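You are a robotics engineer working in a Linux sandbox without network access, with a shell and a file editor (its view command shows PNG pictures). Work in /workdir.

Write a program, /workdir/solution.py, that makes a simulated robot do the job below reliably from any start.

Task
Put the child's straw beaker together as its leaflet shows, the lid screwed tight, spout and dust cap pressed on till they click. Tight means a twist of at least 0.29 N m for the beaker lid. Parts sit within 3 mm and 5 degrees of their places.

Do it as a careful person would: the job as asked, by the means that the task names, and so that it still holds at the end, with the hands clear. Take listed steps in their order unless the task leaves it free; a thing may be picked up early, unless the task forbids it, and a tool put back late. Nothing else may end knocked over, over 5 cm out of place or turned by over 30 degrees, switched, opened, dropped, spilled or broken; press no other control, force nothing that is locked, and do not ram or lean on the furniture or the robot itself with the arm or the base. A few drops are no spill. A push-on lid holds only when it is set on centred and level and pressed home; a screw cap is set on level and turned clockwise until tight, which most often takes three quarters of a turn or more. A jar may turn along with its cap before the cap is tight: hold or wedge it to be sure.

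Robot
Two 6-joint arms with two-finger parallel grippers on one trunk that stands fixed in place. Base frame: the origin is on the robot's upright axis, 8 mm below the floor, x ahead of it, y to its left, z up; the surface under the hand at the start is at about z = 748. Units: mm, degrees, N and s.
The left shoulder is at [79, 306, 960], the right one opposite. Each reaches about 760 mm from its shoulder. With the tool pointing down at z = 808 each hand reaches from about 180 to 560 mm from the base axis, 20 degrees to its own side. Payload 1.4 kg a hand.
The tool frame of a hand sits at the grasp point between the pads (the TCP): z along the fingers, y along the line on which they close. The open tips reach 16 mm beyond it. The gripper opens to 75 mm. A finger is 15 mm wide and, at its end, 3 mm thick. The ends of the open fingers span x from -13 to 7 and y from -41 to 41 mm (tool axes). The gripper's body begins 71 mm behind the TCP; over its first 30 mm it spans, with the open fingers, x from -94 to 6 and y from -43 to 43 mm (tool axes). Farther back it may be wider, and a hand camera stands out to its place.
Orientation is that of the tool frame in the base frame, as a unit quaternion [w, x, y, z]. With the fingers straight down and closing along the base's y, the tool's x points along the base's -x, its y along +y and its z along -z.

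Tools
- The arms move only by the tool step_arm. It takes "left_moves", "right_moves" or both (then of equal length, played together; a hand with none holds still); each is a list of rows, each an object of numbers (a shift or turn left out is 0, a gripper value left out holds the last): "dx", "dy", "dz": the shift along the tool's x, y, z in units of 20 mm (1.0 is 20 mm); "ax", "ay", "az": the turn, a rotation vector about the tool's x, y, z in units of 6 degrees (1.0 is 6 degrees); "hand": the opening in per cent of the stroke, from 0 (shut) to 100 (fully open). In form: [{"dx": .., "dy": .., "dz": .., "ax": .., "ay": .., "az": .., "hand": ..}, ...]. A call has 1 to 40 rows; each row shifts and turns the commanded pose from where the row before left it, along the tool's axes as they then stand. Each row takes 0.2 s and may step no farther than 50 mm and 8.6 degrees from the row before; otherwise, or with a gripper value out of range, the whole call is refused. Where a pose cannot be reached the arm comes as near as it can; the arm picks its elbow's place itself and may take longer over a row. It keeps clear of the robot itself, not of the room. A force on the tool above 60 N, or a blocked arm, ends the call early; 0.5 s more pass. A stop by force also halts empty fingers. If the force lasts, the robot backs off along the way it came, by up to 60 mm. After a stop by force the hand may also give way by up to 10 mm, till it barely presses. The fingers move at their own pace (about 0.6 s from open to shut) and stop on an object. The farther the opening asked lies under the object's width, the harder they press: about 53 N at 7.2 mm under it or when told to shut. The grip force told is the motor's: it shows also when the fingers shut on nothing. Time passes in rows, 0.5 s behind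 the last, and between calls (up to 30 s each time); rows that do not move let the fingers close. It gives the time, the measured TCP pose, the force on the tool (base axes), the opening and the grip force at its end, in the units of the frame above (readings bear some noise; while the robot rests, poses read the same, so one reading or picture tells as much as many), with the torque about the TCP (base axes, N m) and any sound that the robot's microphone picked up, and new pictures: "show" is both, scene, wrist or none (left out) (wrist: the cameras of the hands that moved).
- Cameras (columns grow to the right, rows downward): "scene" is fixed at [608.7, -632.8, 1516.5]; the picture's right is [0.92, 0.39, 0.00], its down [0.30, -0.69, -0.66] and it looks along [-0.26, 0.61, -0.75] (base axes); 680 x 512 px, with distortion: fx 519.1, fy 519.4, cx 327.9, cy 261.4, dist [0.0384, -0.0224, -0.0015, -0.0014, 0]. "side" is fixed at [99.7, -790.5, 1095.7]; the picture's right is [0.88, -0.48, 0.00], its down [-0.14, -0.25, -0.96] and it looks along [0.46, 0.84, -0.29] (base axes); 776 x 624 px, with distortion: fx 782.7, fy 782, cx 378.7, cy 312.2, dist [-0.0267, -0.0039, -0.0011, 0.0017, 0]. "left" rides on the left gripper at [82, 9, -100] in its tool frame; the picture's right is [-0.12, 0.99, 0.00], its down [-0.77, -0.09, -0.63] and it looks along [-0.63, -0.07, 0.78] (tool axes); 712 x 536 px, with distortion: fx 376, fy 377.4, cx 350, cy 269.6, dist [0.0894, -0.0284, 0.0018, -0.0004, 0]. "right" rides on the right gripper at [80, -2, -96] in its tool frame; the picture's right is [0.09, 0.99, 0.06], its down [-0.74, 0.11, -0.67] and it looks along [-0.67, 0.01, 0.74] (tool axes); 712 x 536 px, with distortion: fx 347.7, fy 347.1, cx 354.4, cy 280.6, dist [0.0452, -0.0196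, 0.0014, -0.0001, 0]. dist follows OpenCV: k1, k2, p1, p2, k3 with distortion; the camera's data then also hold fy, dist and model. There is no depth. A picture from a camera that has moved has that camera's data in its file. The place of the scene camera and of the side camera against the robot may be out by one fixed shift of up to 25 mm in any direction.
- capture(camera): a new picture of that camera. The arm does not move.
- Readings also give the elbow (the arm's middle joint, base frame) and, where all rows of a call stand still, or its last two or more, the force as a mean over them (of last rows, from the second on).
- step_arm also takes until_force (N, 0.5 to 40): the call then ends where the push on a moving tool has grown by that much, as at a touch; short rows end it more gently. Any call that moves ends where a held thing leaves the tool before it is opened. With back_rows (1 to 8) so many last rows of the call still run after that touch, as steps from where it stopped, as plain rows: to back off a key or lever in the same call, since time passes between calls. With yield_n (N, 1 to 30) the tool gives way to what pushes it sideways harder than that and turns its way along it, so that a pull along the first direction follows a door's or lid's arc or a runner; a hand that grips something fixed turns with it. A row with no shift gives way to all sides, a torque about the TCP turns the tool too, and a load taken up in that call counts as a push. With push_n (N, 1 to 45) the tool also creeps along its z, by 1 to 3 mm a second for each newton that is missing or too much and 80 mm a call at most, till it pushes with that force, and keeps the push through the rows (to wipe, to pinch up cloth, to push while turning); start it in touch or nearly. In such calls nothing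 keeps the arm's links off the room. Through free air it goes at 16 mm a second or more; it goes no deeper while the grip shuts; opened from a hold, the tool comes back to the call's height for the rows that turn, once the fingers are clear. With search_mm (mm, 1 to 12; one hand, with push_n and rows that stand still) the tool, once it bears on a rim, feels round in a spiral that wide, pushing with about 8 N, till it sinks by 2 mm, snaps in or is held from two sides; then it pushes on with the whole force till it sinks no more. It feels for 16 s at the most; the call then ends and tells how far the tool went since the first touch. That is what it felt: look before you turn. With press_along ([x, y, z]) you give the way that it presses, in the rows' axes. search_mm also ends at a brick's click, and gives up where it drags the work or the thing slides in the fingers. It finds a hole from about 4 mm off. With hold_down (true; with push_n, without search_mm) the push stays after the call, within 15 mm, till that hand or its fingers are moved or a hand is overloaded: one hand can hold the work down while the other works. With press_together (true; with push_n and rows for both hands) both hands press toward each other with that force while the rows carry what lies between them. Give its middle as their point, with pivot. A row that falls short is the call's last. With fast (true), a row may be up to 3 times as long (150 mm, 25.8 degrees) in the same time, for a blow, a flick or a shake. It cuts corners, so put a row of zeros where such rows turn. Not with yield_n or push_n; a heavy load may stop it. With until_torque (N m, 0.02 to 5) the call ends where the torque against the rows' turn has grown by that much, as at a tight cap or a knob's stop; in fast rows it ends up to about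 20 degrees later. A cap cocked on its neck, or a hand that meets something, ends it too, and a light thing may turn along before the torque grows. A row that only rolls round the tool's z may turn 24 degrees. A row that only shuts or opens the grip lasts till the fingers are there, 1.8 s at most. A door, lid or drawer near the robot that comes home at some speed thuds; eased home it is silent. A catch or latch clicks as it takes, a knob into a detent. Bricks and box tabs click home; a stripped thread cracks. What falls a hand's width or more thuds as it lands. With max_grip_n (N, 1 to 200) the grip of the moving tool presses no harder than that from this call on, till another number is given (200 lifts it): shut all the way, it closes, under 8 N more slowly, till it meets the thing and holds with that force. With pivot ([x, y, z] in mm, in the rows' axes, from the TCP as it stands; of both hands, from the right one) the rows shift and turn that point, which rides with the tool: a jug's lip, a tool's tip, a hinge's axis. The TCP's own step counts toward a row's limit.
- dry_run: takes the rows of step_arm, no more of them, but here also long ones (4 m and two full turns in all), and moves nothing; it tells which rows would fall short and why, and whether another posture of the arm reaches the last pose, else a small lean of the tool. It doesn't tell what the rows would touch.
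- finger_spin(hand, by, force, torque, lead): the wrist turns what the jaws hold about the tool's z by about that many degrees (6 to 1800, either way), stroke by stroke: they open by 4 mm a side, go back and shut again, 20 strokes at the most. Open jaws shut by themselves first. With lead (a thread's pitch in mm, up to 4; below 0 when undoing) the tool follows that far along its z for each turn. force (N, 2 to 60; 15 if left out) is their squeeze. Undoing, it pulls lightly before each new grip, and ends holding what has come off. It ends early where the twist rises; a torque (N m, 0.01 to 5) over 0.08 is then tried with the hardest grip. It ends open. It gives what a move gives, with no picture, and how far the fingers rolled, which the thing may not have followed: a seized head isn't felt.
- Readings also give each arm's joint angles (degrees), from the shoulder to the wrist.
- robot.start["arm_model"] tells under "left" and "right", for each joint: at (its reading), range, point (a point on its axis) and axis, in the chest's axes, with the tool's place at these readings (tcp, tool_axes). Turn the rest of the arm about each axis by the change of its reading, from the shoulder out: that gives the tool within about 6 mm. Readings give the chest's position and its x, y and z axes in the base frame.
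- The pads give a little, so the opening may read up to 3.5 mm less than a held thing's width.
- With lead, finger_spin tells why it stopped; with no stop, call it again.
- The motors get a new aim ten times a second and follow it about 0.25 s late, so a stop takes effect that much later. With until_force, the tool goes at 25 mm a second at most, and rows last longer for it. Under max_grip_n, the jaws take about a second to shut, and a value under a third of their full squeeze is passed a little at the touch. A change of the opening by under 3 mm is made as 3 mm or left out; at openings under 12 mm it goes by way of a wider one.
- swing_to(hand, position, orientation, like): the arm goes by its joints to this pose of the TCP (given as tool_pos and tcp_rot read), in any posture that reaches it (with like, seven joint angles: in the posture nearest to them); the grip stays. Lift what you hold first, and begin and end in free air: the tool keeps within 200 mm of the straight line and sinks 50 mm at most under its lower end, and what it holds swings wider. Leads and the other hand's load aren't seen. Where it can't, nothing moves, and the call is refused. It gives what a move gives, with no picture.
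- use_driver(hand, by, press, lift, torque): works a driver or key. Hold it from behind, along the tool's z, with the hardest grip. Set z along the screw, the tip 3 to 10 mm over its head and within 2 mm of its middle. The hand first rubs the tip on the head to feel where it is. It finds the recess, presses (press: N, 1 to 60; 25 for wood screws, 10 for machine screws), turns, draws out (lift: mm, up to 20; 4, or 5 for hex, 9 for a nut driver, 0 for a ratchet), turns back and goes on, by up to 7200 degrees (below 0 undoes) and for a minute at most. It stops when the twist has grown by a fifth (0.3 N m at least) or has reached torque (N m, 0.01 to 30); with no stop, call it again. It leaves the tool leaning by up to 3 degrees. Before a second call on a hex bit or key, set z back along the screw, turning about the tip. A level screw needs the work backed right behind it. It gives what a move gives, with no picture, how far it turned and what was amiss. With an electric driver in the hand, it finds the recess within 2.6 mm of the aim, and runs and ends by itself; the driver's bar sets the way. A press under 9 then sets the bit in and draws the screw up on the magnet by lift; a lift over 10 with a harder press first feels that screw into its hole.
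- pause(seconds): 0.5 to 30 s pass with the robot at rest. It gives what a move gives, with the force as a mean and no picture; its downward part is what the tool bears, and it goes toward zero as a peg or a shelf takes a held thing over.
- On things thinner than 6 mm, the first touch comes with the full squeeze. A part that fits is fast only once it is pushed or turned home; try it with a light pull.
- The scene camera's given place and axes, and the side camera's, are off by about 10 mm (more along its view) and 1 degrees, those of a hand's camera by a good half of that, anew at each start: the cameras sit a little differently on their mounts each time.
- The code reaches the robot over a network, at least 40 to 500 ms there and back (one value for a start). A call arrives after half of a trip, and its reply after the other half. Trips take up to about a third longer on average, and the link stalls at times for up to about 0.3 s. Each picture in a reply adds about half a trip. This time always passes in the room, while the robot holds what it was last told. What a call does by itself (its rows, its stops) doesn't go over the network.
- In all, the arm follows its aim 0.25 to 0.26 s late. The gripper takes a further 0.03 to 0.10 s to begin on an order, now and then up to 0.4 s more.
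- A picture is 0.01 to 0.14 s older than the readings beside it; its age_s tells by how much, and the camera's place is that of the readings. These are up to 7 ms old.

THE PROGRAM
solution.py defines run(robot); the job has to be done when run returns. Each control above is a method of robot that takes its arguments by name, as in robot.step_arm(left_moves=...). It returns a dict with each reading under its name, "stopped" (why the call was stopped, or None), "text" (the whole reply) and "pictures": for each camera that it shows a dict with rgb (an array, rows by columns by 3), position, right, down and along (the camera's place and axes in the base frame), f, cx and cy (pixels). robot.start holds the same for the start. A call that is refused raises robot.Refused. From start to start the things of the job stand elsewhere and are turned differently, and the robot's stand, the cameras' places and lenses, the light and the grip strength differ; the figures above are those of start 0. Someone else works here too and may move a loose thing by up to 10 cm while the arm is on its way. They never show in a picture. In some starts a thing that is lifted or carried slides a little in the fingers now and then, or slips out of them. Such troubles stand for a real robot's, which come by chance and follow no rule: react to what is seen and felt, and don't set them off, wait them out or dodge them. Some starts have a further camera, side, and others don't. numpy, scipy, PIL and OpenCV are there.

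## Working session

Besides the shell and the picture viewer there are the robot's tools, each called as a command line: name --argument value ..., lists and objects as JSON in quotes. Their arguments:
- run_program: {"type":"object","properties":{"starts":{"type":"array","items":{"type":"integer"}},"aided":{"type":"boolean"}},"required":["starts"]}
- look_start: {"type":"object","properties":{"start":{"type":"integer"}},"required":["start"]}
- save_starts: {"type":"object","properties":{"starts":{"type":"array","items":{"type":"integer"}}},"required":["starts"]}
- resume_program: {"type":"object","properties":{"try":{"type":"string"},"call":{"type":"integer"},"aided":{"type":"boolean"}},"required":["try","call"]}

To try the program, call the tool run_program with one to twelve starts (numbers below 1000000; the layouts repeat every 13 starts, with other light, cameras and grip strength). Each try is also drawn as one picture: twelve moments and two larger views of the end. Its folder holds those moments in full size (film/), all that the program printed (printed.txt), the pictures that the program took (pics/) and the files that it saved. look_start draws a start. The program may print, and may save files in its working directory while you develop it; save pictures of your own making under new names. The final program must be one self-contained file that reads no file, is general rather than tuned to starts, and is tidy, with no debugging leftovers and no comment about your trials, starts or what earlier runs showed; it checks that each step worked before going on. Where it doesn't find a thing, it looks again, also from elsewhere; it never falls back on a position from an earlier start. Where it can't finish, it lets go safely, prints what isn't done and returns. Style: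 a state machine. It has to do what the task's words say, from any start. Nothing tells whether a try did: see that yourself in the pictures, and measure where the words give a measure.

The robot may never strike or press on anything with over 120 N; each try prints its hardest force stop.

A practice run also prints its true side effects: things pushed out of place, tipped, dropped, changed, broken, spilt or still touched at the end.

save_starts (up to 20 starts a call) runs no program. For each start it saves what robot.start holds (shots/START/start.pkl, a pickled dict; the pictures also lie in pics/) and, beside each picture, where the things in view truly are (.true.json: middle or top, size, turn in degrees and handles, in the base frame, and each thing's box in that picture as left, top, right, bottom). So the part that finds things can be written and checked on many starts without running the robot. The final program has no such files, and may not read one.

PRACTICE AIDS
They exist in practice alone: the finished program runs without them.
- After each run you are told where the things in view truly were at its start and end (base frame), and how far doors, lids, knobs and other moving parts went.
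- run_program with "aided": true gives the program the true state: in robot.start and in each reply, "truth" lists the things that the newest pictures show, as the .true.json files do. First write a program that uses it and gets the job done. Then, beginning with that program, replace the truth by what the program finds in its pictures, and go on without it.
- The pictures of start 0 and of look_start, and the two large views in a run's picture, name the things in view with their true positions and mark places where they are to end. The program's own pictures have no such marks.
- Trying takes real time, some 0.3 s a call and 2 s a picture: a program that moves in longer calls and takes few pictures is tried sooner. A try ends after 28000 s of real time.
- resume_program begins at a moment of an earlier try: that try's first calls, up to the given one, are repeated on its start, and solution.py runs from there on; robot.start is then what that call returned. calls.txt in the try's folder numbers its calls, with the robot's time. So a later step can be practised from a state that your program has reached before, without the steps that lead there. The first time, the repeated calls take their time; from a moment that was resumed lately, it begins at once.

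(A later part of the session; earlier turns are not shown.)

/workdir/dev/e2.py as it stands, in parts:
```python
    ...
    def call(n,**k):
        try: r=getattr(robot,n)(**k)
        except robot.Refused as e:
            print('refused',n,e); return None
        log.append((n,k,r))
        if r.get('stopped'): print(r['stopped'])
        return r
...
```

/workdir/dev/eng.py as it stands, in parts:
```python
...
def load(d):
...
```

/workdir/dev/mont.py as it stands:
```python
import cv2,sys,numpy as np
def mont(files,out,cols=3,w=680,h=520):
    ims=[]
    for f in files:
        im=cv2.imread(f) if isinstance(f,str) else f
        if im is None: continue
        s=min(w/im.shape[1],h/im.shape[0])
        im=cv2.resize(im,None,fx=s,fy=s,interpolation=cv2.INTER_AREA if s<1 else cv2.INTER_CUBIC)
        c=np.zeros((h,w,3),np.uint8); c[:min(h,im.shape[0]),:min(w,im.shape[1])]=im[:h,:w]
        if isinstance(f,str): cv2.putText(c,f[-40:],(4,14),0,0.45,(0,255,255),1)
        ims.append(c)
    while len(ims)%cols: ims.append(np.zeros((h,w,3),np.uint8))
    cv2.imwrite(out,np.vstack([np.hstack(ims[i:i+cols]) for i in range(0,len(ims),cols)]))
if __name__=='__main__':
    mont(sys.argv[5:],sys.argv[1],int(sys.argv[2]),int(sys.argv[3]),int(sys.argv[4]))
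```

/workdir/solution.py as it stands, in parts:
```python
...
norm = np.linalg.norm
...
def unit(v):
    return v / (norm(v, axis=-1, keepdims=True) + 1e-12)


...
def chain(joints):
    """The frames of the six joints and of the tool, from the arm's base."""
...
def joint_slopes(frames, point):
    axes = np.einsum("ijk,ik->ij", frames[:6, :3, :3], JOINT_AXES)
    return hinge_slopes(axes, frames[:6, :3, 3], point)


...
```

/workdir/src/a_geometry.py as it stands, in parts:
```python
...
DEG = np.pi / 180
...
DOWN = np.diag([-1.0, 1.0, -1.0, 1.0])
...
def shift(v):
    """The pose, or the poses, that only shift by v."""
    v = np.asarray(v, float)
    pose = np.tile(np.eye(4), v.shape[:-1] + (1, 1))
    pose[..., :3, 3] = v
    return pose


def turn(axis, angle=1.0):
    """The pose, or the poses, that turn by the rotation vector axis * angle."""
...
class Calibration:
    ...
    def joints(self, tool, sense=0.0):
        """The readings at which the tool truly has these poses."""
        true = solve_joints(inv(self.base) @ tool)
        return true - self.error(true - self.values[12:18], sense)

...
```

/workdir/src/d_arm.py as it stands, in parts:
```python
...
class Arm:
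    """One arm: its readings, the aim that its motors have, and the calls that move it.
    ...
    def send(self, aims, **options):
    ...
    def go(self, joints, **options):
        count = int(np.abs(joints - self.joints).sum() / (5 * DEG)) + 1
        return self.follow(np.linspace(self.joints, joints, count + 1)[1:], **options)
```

View /workdir/v/m1.png

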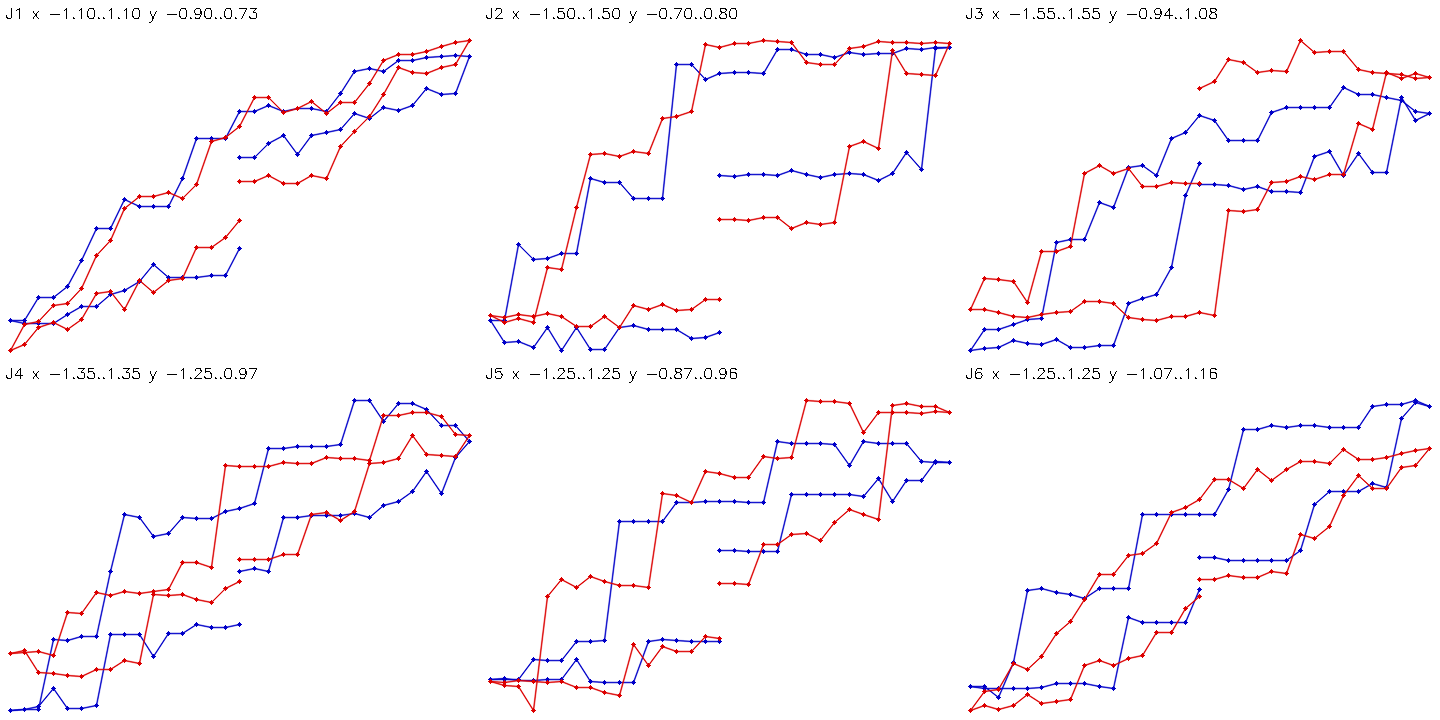

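```bash
cd /workdir && cat > dev/e4.py <<'E'
import pickle
def camera_pose(picture):
    axes = Rotation.from_matrix(np.c_[picture["right"], picture["down"], picture["along"]])
    return shift(picture["position"]) @ turn(axes.as_rotvec())
def run(robot):
    a=Arm(robot,'right');F=[]
    T0=shift([470,-250,930])@turn(Y,-10*DEG)@DOWN
    q0=a.calibration.joints(T0);a.go(q0);a.send([q0])
    def rec(k,r,x=0): F.append((k,x,a.aim,a.joints,a.force))
    S=a.FRICTION*np.array([1,1,-1,1,1,1])
    def dith(q,hi,lo,n,S=S): return a.send([q+x*S for x in np.linspace(hi,lo,n)*(-1)**np.arange(n)]+[q])
    for j in range(5):
        for A in np.arange(1.2,4.1,.4):
            rec(-1,dith(q0,3,1,12))
            for rep in range(2): rec(j,a.send([q0+np.eye(6)[j]*A*a.FRICTION[j],q0]),A)
    rng=np.random.default_rng(0)
    for mode,(hi,lo,n,s) in enumerate([(3,1,8,S),(3,1,16,S),(3,1,32,S),(3,1,16,a.FRICTION),(4,.5,16,S),(2.5,.7,16,S)]):
      for k in range(12):
        q=a.calibration.joints(shift(rng.normal(0,2,3))@T0)
        rec(10+mode,dith(q,hi,lo,n,s))
    for k in range(6):
        rec(-1,dith(q0,3,1,12))
        rec(20,a.send([q0+np.eye(6)[1]*x*DEG for x in np.linspace(.5,1.8,6)]))
    pickle.dump(F,open('f.pkl','wb'))
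E
cat src/a_geometry.py src/d_arm.py dev/e4.py > solution.py
```

```text
(no output)
```

run_program --starts '[0,11]'

```text
start 0: the program crashed; ended at 436 s after 159 calls; force stops 0; side effects: none; picture: runs/007_start0/film.png
truly, at the start (base frame, mm): straw beaker body middle [475.0, -127.0, 796.0], turned 126.0 degrees; handle ring middle [657.0, 189.0, 780.0], turned -46.0 degrees; fruit strainer middle [485.0, 274.0, 781.0], turned -95.0 degrees; sealing ring middle [471.0, 101.0, 769.0], turned 69.0 degrees; straw middle [499.0, -405.0, 812.0], turned -123.0 degrees; beaker lid middle [545.0, -368.0, 772.0], turned 174.0 degrees; spout middle [363.0, -318.0, 768.0], turned -29.0 degrees; dust cap middle [276.0, -328.0, 772.0], turned 77.0 degrees; straw board middle [436.0, -343.0, 772.0], turned -100.0 degrees; drying board middle [534.0, 155.0, 782.0], turned -95.0 degrees
truly, at the end (base frame, mm): straw beaker body middle [475.0, -127.0, 796.0], turned 126.0 degrees; handle ring middle [657.0, 189.0, 780.0], turned -46.0 degrees; fruit strainer middle [485.0, 274.0, 781.0], turned -95.0 degrees; sealing ring middle [471.0, 101.0, 769.0], turned 69.0 degrees; straw middle [499.0, -405.0, 812.0], turned -123.0 degrees; beaker lid middle [545.0, -368.0, 772.0], turned 174.0 degrees; spout middle [363.0, -318.0, 768.0], turned -29.0 degrees; dust cap middle [276.0, -328.0, 772.0], turned 77.0 degrees; straw board middle [436.0, -343.0, 772.0], turned -100.0 degrees; beaker leaflet middle [754.0, -214.0, 881.0], turned -96.0 degrees; drying board middle [534.0, 155.0, 782.0], turned -95.0 degrees
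Traceback (most recent call last):
  File "solution.py", line 354, in run
    rec(10+mode,dith(q,hi,lo,n,s))
                ~~~~^^^^^^^^^^^^^
  File "solution.py", line 345, in dith
    def dith(q,hi,lo,n,S=S): return a.send([q+x*S for x in np.linspace(hi,lo,n)*(-1)**np.arange(n)]+[q])
                                    ~~~~~~^^^^^^^^^^^^^^^^^^^^^^^^^^^^^^^^^^^^^^^^^^^^^^^^^^^^^^^^^^^^^^
  File "solution.py", line 318, in send
    reply = self.robot.step_arm(**{self.name + "_moves": rows[first:first + 40]}, **options)
Refused: row 2 steps farther than a row can; nothing moved

start 11: the program crashed; ended at 373 s after 159 calls; force stops 0; side effects: none; picture: runs/007_start11/film.png
truly, at the start (base frame, mm): straw beaker body middle [468.0, -88.0, 780.0], turned 2.0 degrees; handle ring middle [555.0, 246.0, 764.0], turned 142.0 degrees; fruit strainer middle [394.0, 143.0, 765.0], turned 78.0 degrees; sealing ring middle [439.0, 81.0, 753.0], turned -150.0 degrees; straw middle [515.0, -437.0, 796.0], turned -108.0 degrees; beaker lid middle [388.0, -464.0, 756.0], turned -158.0 degrees; spout middle [563.0, -388.0, 752.0], turned -127.0 degrees; dust cap middle [326.0, -226.0, 756.0], turned -117.0 degrees; straw board middle [482.0, -353.0, 756.0], turned -99.0 degrees; drying board middle [500.0, 136.0, 765.0], turned -93.0 degrees
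truly, at the end (base frame, mm): straw beaker body middle [468.0, -88.0, 780.0], turned 2.0 degrees; handle ring middle [555.0, 246.0, 764.0], turned 142.0 degrees; fruit strainer middle [394.0, 143.0, 765.0], turned 78.0 degrees; sealing ring middle [439.0, 81.0, 753.0], turned -150.0 degrees; straw middle [515.0, -437.0, 796.0], turned -108.0 degrees; beaker lid middle [388.0, -464.0, 756.0], turned -158.0 degrees; spout middle [563.0, -388.0, 752.0], turned -127.0 degrees; dust cap middle [326.0, -226.0, 756.0], turned -117.0 degrees; straw board middle [482.0, -353.0, 756.0], turned -99.0 degrees; beaker leaflet middle [779.0, -160.0, 865.0], turned -96.0 degrees; drying board middle [500.0, 136.0, 765.0], turned -93.0 degrees
Traceback (most recent call last):
  File "solution.py", line 354, in run
    rec(10+mode,dith(q,hi,lo,n,s))
                ~~~~^^^^^^^^^^^^^
  File "solution.py", line 345, in dith
    def dith(q,hi,lo,n,S=S): return a.send([q+x*S for x in np.linspace(hi,lo,n)*(-1)**np.arange(n)]+[q])
                                    ~~~~~~^^^^^^^^^^^^^^^^^^^^^^^^^^^^^^^^^^^^^^^^^^^^^^^^^^^^^^^^^^^^^^
  File "solution.py", line 318, in send
    reply = self.robot.step_arm(**{self.name + "_moves": rows[first:first + 40]}, **options)
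Refused: row 2 steps farther than a row can; nothing moved
```

```bash
cd /workdir && export OMP_NUM_THREADS=1 && python3 - <<'E'
from solution import *
np.set_printoptions(precision=2,suppress=True,linewidth=170)
for s in(0,11):
  F=pickle.load(open(f'runs/007_start{s}/f.pkl','rb'));K=np.array([f[0] for f in F]);A=np.array([f[2] for f in F]);J=np.array([f[3] for f in F])
  P=chain(J)[:,6,:3,3];Q=chain(A)[:,6,:3,3];fr=chain(J[0]);Jc=joint_slopes(fr,fr[6,:3,3])[:3]
  for j in range(5):
    i=np.where(K==j)[0];d=(P[i]-P[i-1])@unit(Jc[:,j]);print('J',j+1,d[::2],d[1::2],'off-axis',np.sqrt(norm(P[i]-P[i-1],axis=1)**2-d*d).max().round(2))
  for m in range(10,16): print(m,'mean',(P-Q)[K==m].mean(0),'sd',(P-Q)[K==m].std(0),(J-A)[K==m].std(0)/DEG)
  i=np.where(K==20)[0];d=P[i]-P[i-1];print(d[:,2],(d-np.outer(d[:,2]/Jc[2,1],Jc[:,1]))[:,:2].T)
E
```

```text
Traceback (most recent call last):
  File "<stdin>", line 4, in <module>
FileNotFoundError: [Errno 2] No such file or directory: 'runs/007_start0/f.pkl'
```

```bash
cd /workdir && sed -i 's/(3,1,32,S),(3,1,16,a.FRICTION),(4,.5,16,S),(2.5,.7,16,S)/(3,1,28,S),(3,1,16,S*[1,1,1,-1,1,1]),(4,1,16,S)/; s/range(12):/range(10):/' dev/e4.py && cat src/a_geometry.py src/d_arm.py dev/e4.py > solution.py
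```

```text
(no output)
```

run_program --starts '[0,11]'

```text
start 0: the program ran to its end; ended at 521 s after 184 calls; force stops 0; side effects: none; picture: runs/008_start0/film.png
truly, at the start (base frame, mm): straw beaker body middle [475.0, -127.0, 796.0], turned 126.0 degrees; handle ring middle [657.0, 189.0, 780.0], turned -46.0 degrees; fruit strainer middle [485.0, 274.0, 781.0], turned -95.0 degrees; sealing ring middle [471.0, 101.0, 769.0], turned 69.0 degrees; straw middle [499.0, -405.0, 812.0], turned -123.0 degrees; beaker lid middle [545.0, -368.0, 772.0], turned 174.0 degrees; spout middle [363.0, -318.0, 768.0], turned -29.0 degrees; dust cap middle [276.0, -328.0, 772.0], turned 77.0 degrees; straw board middle [436.0, -343.0, 772.0], turned -100.0 degrees; drying board middle [534.0, 155.0, 782.0], turned -95.0 degrees
truly, at the end (base frame, mm): straw beaker body middle [475.0, -127.0, 796.0], turned 126.0 degrees; handle ring middle [657.0, 189.0, 780.0], turned -46.0 degrees; fruit strainer middle [485.0, 274.0, 781.0], turned -95.0 degrees; sealing ring middle [471.0, 101.0, 769.0], turned 69.0 degrees; straw middle [499.0, -405.0, 812.0], turned -123.0 degrees; beaker lid middle [545.0, -368.0, 772.0], turned 174.0 degrees; spout middle [363.0, -318.0, 768.0], turned -29.0 degrees; dust cap middle [276.0, -328.0, 772.0], turned 77.0 degrees; straw board middle [436.0, -343.0, 772.0], turned -100.0 degrees; beaker leaflet middle [754.0, -214.0, 881.0], turned -96.0 degrees; drying board middle [534.0, 155.0, 782.0], turned -95.0 degrees

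start 11: the program ran to its end; ended at 446 s after 184 calls; force stops 0; side effects: none; picture: runs/008_start11/film.png
truly, at the start (base frame, mm): straw beaker body middle [468.0, -88.0, 780.0], turned 2.0 degrees; handle ring middle [555.0, 246.0, 764.0], turned 142.0 degrees; fruit strainer middle [394.0, 143.0, 765.0], turned 78.0 degrees; sealing ring middle [439.0, 81.0, 753.0], turned -150.0 degrees; straw middle [515.0, -437.0, 796.0], turned -108.0 degrees; beaker lid middle [388.0, -464.0, 756.0], turned -158.0 degrees; spout middle [563.0, -388.0, 752.0], turned -127.0 degrees; dust cap middle [326.0, -226.0, 756.0], turned -117.0 degrees; straw board middle [482.0, -353.0, 756.0], turned -99.0 degrees; drying board middle [500.0, 136.0, 765.0], turned -93.0 degrees
truly, at the end (base frame, mm): straw beaker body middle [468.0, -88.0, 780.0], turned 2.0 degrees; handle ring middle [555.0, 246.0, 764.0], turned 142.0 degrees; fruit strainer middle [394.0, 143.0, 765.0], turned 78.0 degrees; sealing ring middle [439.0, 81.0, 753.0], turned -150.0 degrees; straw middle [515.0, -437.0, 796.0], turned -108.0 degrees; beaker lid middle [388.0, -464.0, 756.0], turned -158.0 degrees; spout middle [563.0, -388.0, 752.0], turned -127.0 degrees; dust cap middle [326.0, -226.0, 756.0], turned -117.0 degrees; straw board middle [482.0, -353.0, 756.0], turned -99.0 degrees; beaker leaflet middle [779.0, -160.0, 865.0], turned -96.0 degrees; drying board middle [500.0, 136.0, 765.0], turned -93.0 degrees
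```

```bash
cd /workdir && export OMP_NUM_THREADS=1 && python3 - <<'E'
from solution import *
np.set_printoptions(precision=2,suppress=True,linewidth=170)
for s in(0,11):
  F=pickle.load(open(f'runs/008_start{s}/f.pkl','rb'));K=np.array([f[0] for f in F]);A=np.array([f[2] for f in F]);J=np.array([f[3] for f in F])
  P=chain(J)[:,6,:3,3];Q=chain(A)[:,6,:3,3];fr=chain(J[0]);Jc=joint_slopes(fr,fr[6,:3,3])[:3]
  for j in range(5):
    i=np.where(K==j)[0];d=(P[i]-P[i-1])@unit(Jc[:,j]);print('J',j+1,d[::2],d[1::2],'off-axis',np.sqrt(norm(P[i]-P[i-1],axis=1)**2-d*d).max().round(2))
  for m in range(10,15): print(m,'mean',(P-Q)[K==m].mean(0),'sd',(P-Q)[K==m].std(0),(J-A)[K==m].std(0)/DEG)
  i=np.where(K==20)[0];d=P[i]-P[i-1];print(d[:,2],(d-np.outer(d[:,2]/Jc[2,1],Jc[:,1]))[:,:2].T)
E
```

```text
J 1 [-0.14  0.36  0.07 -0.04 -0.02 -0.31  1.24  1.5 ] [ 0.21  0.5   0.37 -0.27 -0.2   0.2   0.41  0.26] off-axis 1.88
J 2 [ 0.11 -0.16  1.22  1.6   3.03  4.94  3.74  4.6 ] [-0.09 -0.2  -0.41  0.6  -0.13  0.19  0.1  -1.12] off-axis 1.5
J 3 [0.22 1.76 3.66 0.23 2.61 2.06 1.82 0.59] [ 0.7  -0.06  0.67  0.16 -5.6  -1.2   1.    4.15] off-axis 0.98
J 4 [1.71 0.37 0.37 2.13 2.14 3.11 1.83 1.75] [ 0.48 -0.2   1.15  1.38 -0.12 -1.85  0.48  1.26] off-axis 2.51
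J 5 [-0.   -0.2   0.22 -0.02  1.29  0.88  0.52  1.49] [ 0.3   0.47  0.01 -0.23 -1.31 -0.02  0.23  0.8 ] off-axis 2.73
10 mean [-1.08  3.87 -1.97] sd [0.36 0.5  0.68] [0.07 0.13 0.19 0.2  0.03 0.12]
11 mean [-1.35  4.43 -1.87] sd [0.76 0.33 0.75] [0.06 0.13 0.3  0.19 0.06 0.1 ]
12 mean [-1.86  5.1  -1.46] sd [0.63 0.54 0.87] [0.06 0.11 0.18 0.14 0.07 0.09]
13 mean [-1.77  5.02 -2.02] sd [0.71 0.48 1.  ] [0.07 0.13 0.17 0.11 0.05 0.11]
14 mean [-1.21  4.93 -2.1 ] sd [0.65 0.5  1.12] [0.07 0.14 0.23 0.14 0.07 0.11]
[-8.  -6.4 -5.3 -3.9 -5.6 -8.7] [[ 0.96  0.45 -0.23  0.48  0.19 -0.19]
 [-0.03 -0.05 -0.76  0.33  1.45 -0.73]]
J 1 [ 0.51 -0.07  0.3   0.26  0.4   0.84  0.38  1.56] [-0.71 -0.1   0.1  -0.27  0.52  0.93  0.1   0.17] off-axis 0.7
J 2 [ 0.01 -0.12  0.38  2.01  2.33  2.55  3.01  5.68] [ 0.11  0.    0.02 -0.29 -0.1   0.93  2.35  0.31] off-axis 1.22
J 3 [-0.99  1.52  1.64  2.29  1.67  3.35  3.63  0.91] [ 0.26  0.43  0.18  2.77  2.35  0.81 -0.58  4.75] off-axis 1.8
J 4 [0.88 0.83 1.01 1.15 1.56 1.5  0.79 1.58] [-0.08  1.06 -0.02 -0.22  1.92 -0.06  0.98  0.86] off-axis 1.24
J 5 [ 0.51  0.25  0.52  0.82  0.92 -0.05 -0.32  0.14] [-0.91 -0.19 -0.51  0.   -0.53 -0.78  1.25  0.93] off-axis 0.43
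10 mean [-0.99  3.78 -1.86] sd [0.44 0.31 0.43] [0.04 0.12 0.15 0.08 0.07 0.06]
11 mean [-1.38  4.48 -1.5 ] sd [0.6  0.31 0.66] [0.04 0.08 0.15 0.18 0.07 0.11]
12 mean [-1.49  5.29 -1.36] sd [0.37 0.27 0.29] [0.06 0.07 0.13 0.15 0.08 0.07]
13 mean [-2.22  4.9  -1.52] sd [0.8  0.34 0.71] [0.05 0.08 0.2  0.15 0.05 0.08]
14 mean [-1.1   5.03 -1.9 ] sd [0.38 0.44 0.26] [0.06 0.09 0.16 0.13 0.05 0.06]
[-7.1 -8.  -4.8 -5.6 -6.4 -6.3] [[-0.21 -0.55  0.13  0.19 -0.36 -0.96]
 [ 0.56 -0.43 -0.16  0.05 -0.35 -0.05]]
```

```bash
cd /workdir && export OMP_NUM_THREADS=1 && python3 - <<'E'
from solution import *
np.set_printoptions(precision=1,suppress=True,linewidth=190)
F=pickle.load(open(f'runs/008_start11/f.pkl','rb'));K=np.array([f[0] for f in F]);A=np.array([f[2] for f in F]);J=np.array([f[3] for f in F])
P=chain(J)[:,6,:3,3];Q=chain(A)[:,6,:3,3]
print((P-Q)[K==-1].T)
F=pickle.load(open(f'runs/006_start3/f.pkl','rb'));K=np.array([f[0] for f in F]);A=np.array([f[2] for f in F]);J=np.array([f[3] for f in F])
np.set_printoptions(precision=2)
print(((J-J[K==5][0])[K==5][:28]/DEG).T)
E
sed -n '3,5p' runs/008_start11/calls.txt | cut -c1-600
```

```text
[[-1.1 -0.1  0.3 -1.3 -0.4 -0.8 -1.3 -0.7 -0.6 -0.4 -0.9 -1.  -0.9 -0.2 -0.4 -1.2 -1.   0.3 -0.2 -0.7 -0.6 -1.3 -1.4 -0.8 -1.  -0.3 -0.4 -1.  -0.2 -1.  -1.6 -1.2  0.1 -0.7 -0.1 -0.6 -1.2
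  -1.3 -1.1 -1.1 -1.3 -2.3 -1.5 -2.7 -2.3 -2.5]
 [ 0.2  0.6  0.5  0.5  0.8  0.4  0.8  0.7  2.2  0.7  0.7  0.6  1.6  1.5  0.8  1.   0.9  1.2  1.3  1.4  1.8  1.7  2.8  3.   1.9  2.6  2.5  2.7  2.6  3.   3.2  2.3  3.6  3.7  3.2  3.3  4.
   4.7  3.7  4.1  5.4  5.8  5.6  6.4  6.4  6.5]
 [-1.2 -1.9 -0.1 -1.6 -1.6 -1.7 -2.4 -0.9 -1.2 -1.7 -1.7 -2.  -2.2 -1.4 -1.9 -1.8 -1.6 -1.3 -1.9 -2.2 -1.6 -2.2 -1.9 -2.3 -1.9 -1.7 -0.9 -1.1 -2.1 -1.3 -1.5 -1.3 -1.4 -0.4 -1.1 -1.8 -1.7
  -0.6 -0.7 -1.7 -2.3 -2.3 -2.4 -2.7 -1.8 -1.1]]
[[ 0.    0.   -0.03 -0.03 -0.03 -0.03 -0.03  0.04  0.03  0.01  0.01  0.01  0.07  0.04  0.08  0.08  0.05  0.1   0.07  0.07  0.05 -0.01 -0.01 -0.01  0.01  0.01  0.11  0.12]
 [ 0.    0.    0.03  0.03  0.03  0.03  0.03  0.05  0.05  0.05  0.05  0.05  0.04  0.05  0.02  0.01  0.02  0.01  0.02  0.02  0.    0.04  0.04  0.04  0.04  0.04  0.05  0.05]
 [ 0.    0.   -0.05 -0.05 -0.05 -0.05 -0.05 -0.02 -0.02 -0.03 -0.03 -0.03 -0.01 -0.02  0.02  0.02 -0.    0.01  0.02  0.02  0.06  0.    0.    0.   -0.01 -0.01 -0.08 -0.08]
 [ 0.    0.    0.03  0.03  0.03  0.03  0.03 -0.01 -0.01 -0.01 -0.01 -0.01 -0.02 -0.01 -0.03 -0.03 -0.01 -0.01 -0.03 -0.03 -0.06 -0.01 -0.01 -0.01  0.01  0.01  0.06  0.06]
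 [ 0.    0.    0.12  0.12  0.12  0.12  0.12  0.11  0.08  0.07  0.07  0.07  0.06  0.06  0.01  0.    0.01 -0.    0.    0.    0.01  0.26  0.26  0.26  0.25  0.25  0.25  0.24]
 [ 0.    0.   -0.02 -0.02 -0.02 -0.02 -0.02  0.05  0.38  0.48  0.48  0.48  0.53  0.5   1.    1.12  1.09  1.13  1.1   1.1   1.09  0.94  0.94  0.94  0.95  0.95  0.93  0.95]]
3 8.2 s step_arm
4 9.1 s step_arm
5 10.1 s step_arm
```

```bash
cd /workdir
python3 dev/mont.py v/m1.png 4 450 338 $(ls runs/005_start4/pics/*.png | grep -v 000_ | head -16)
```

```text
(no output)
```

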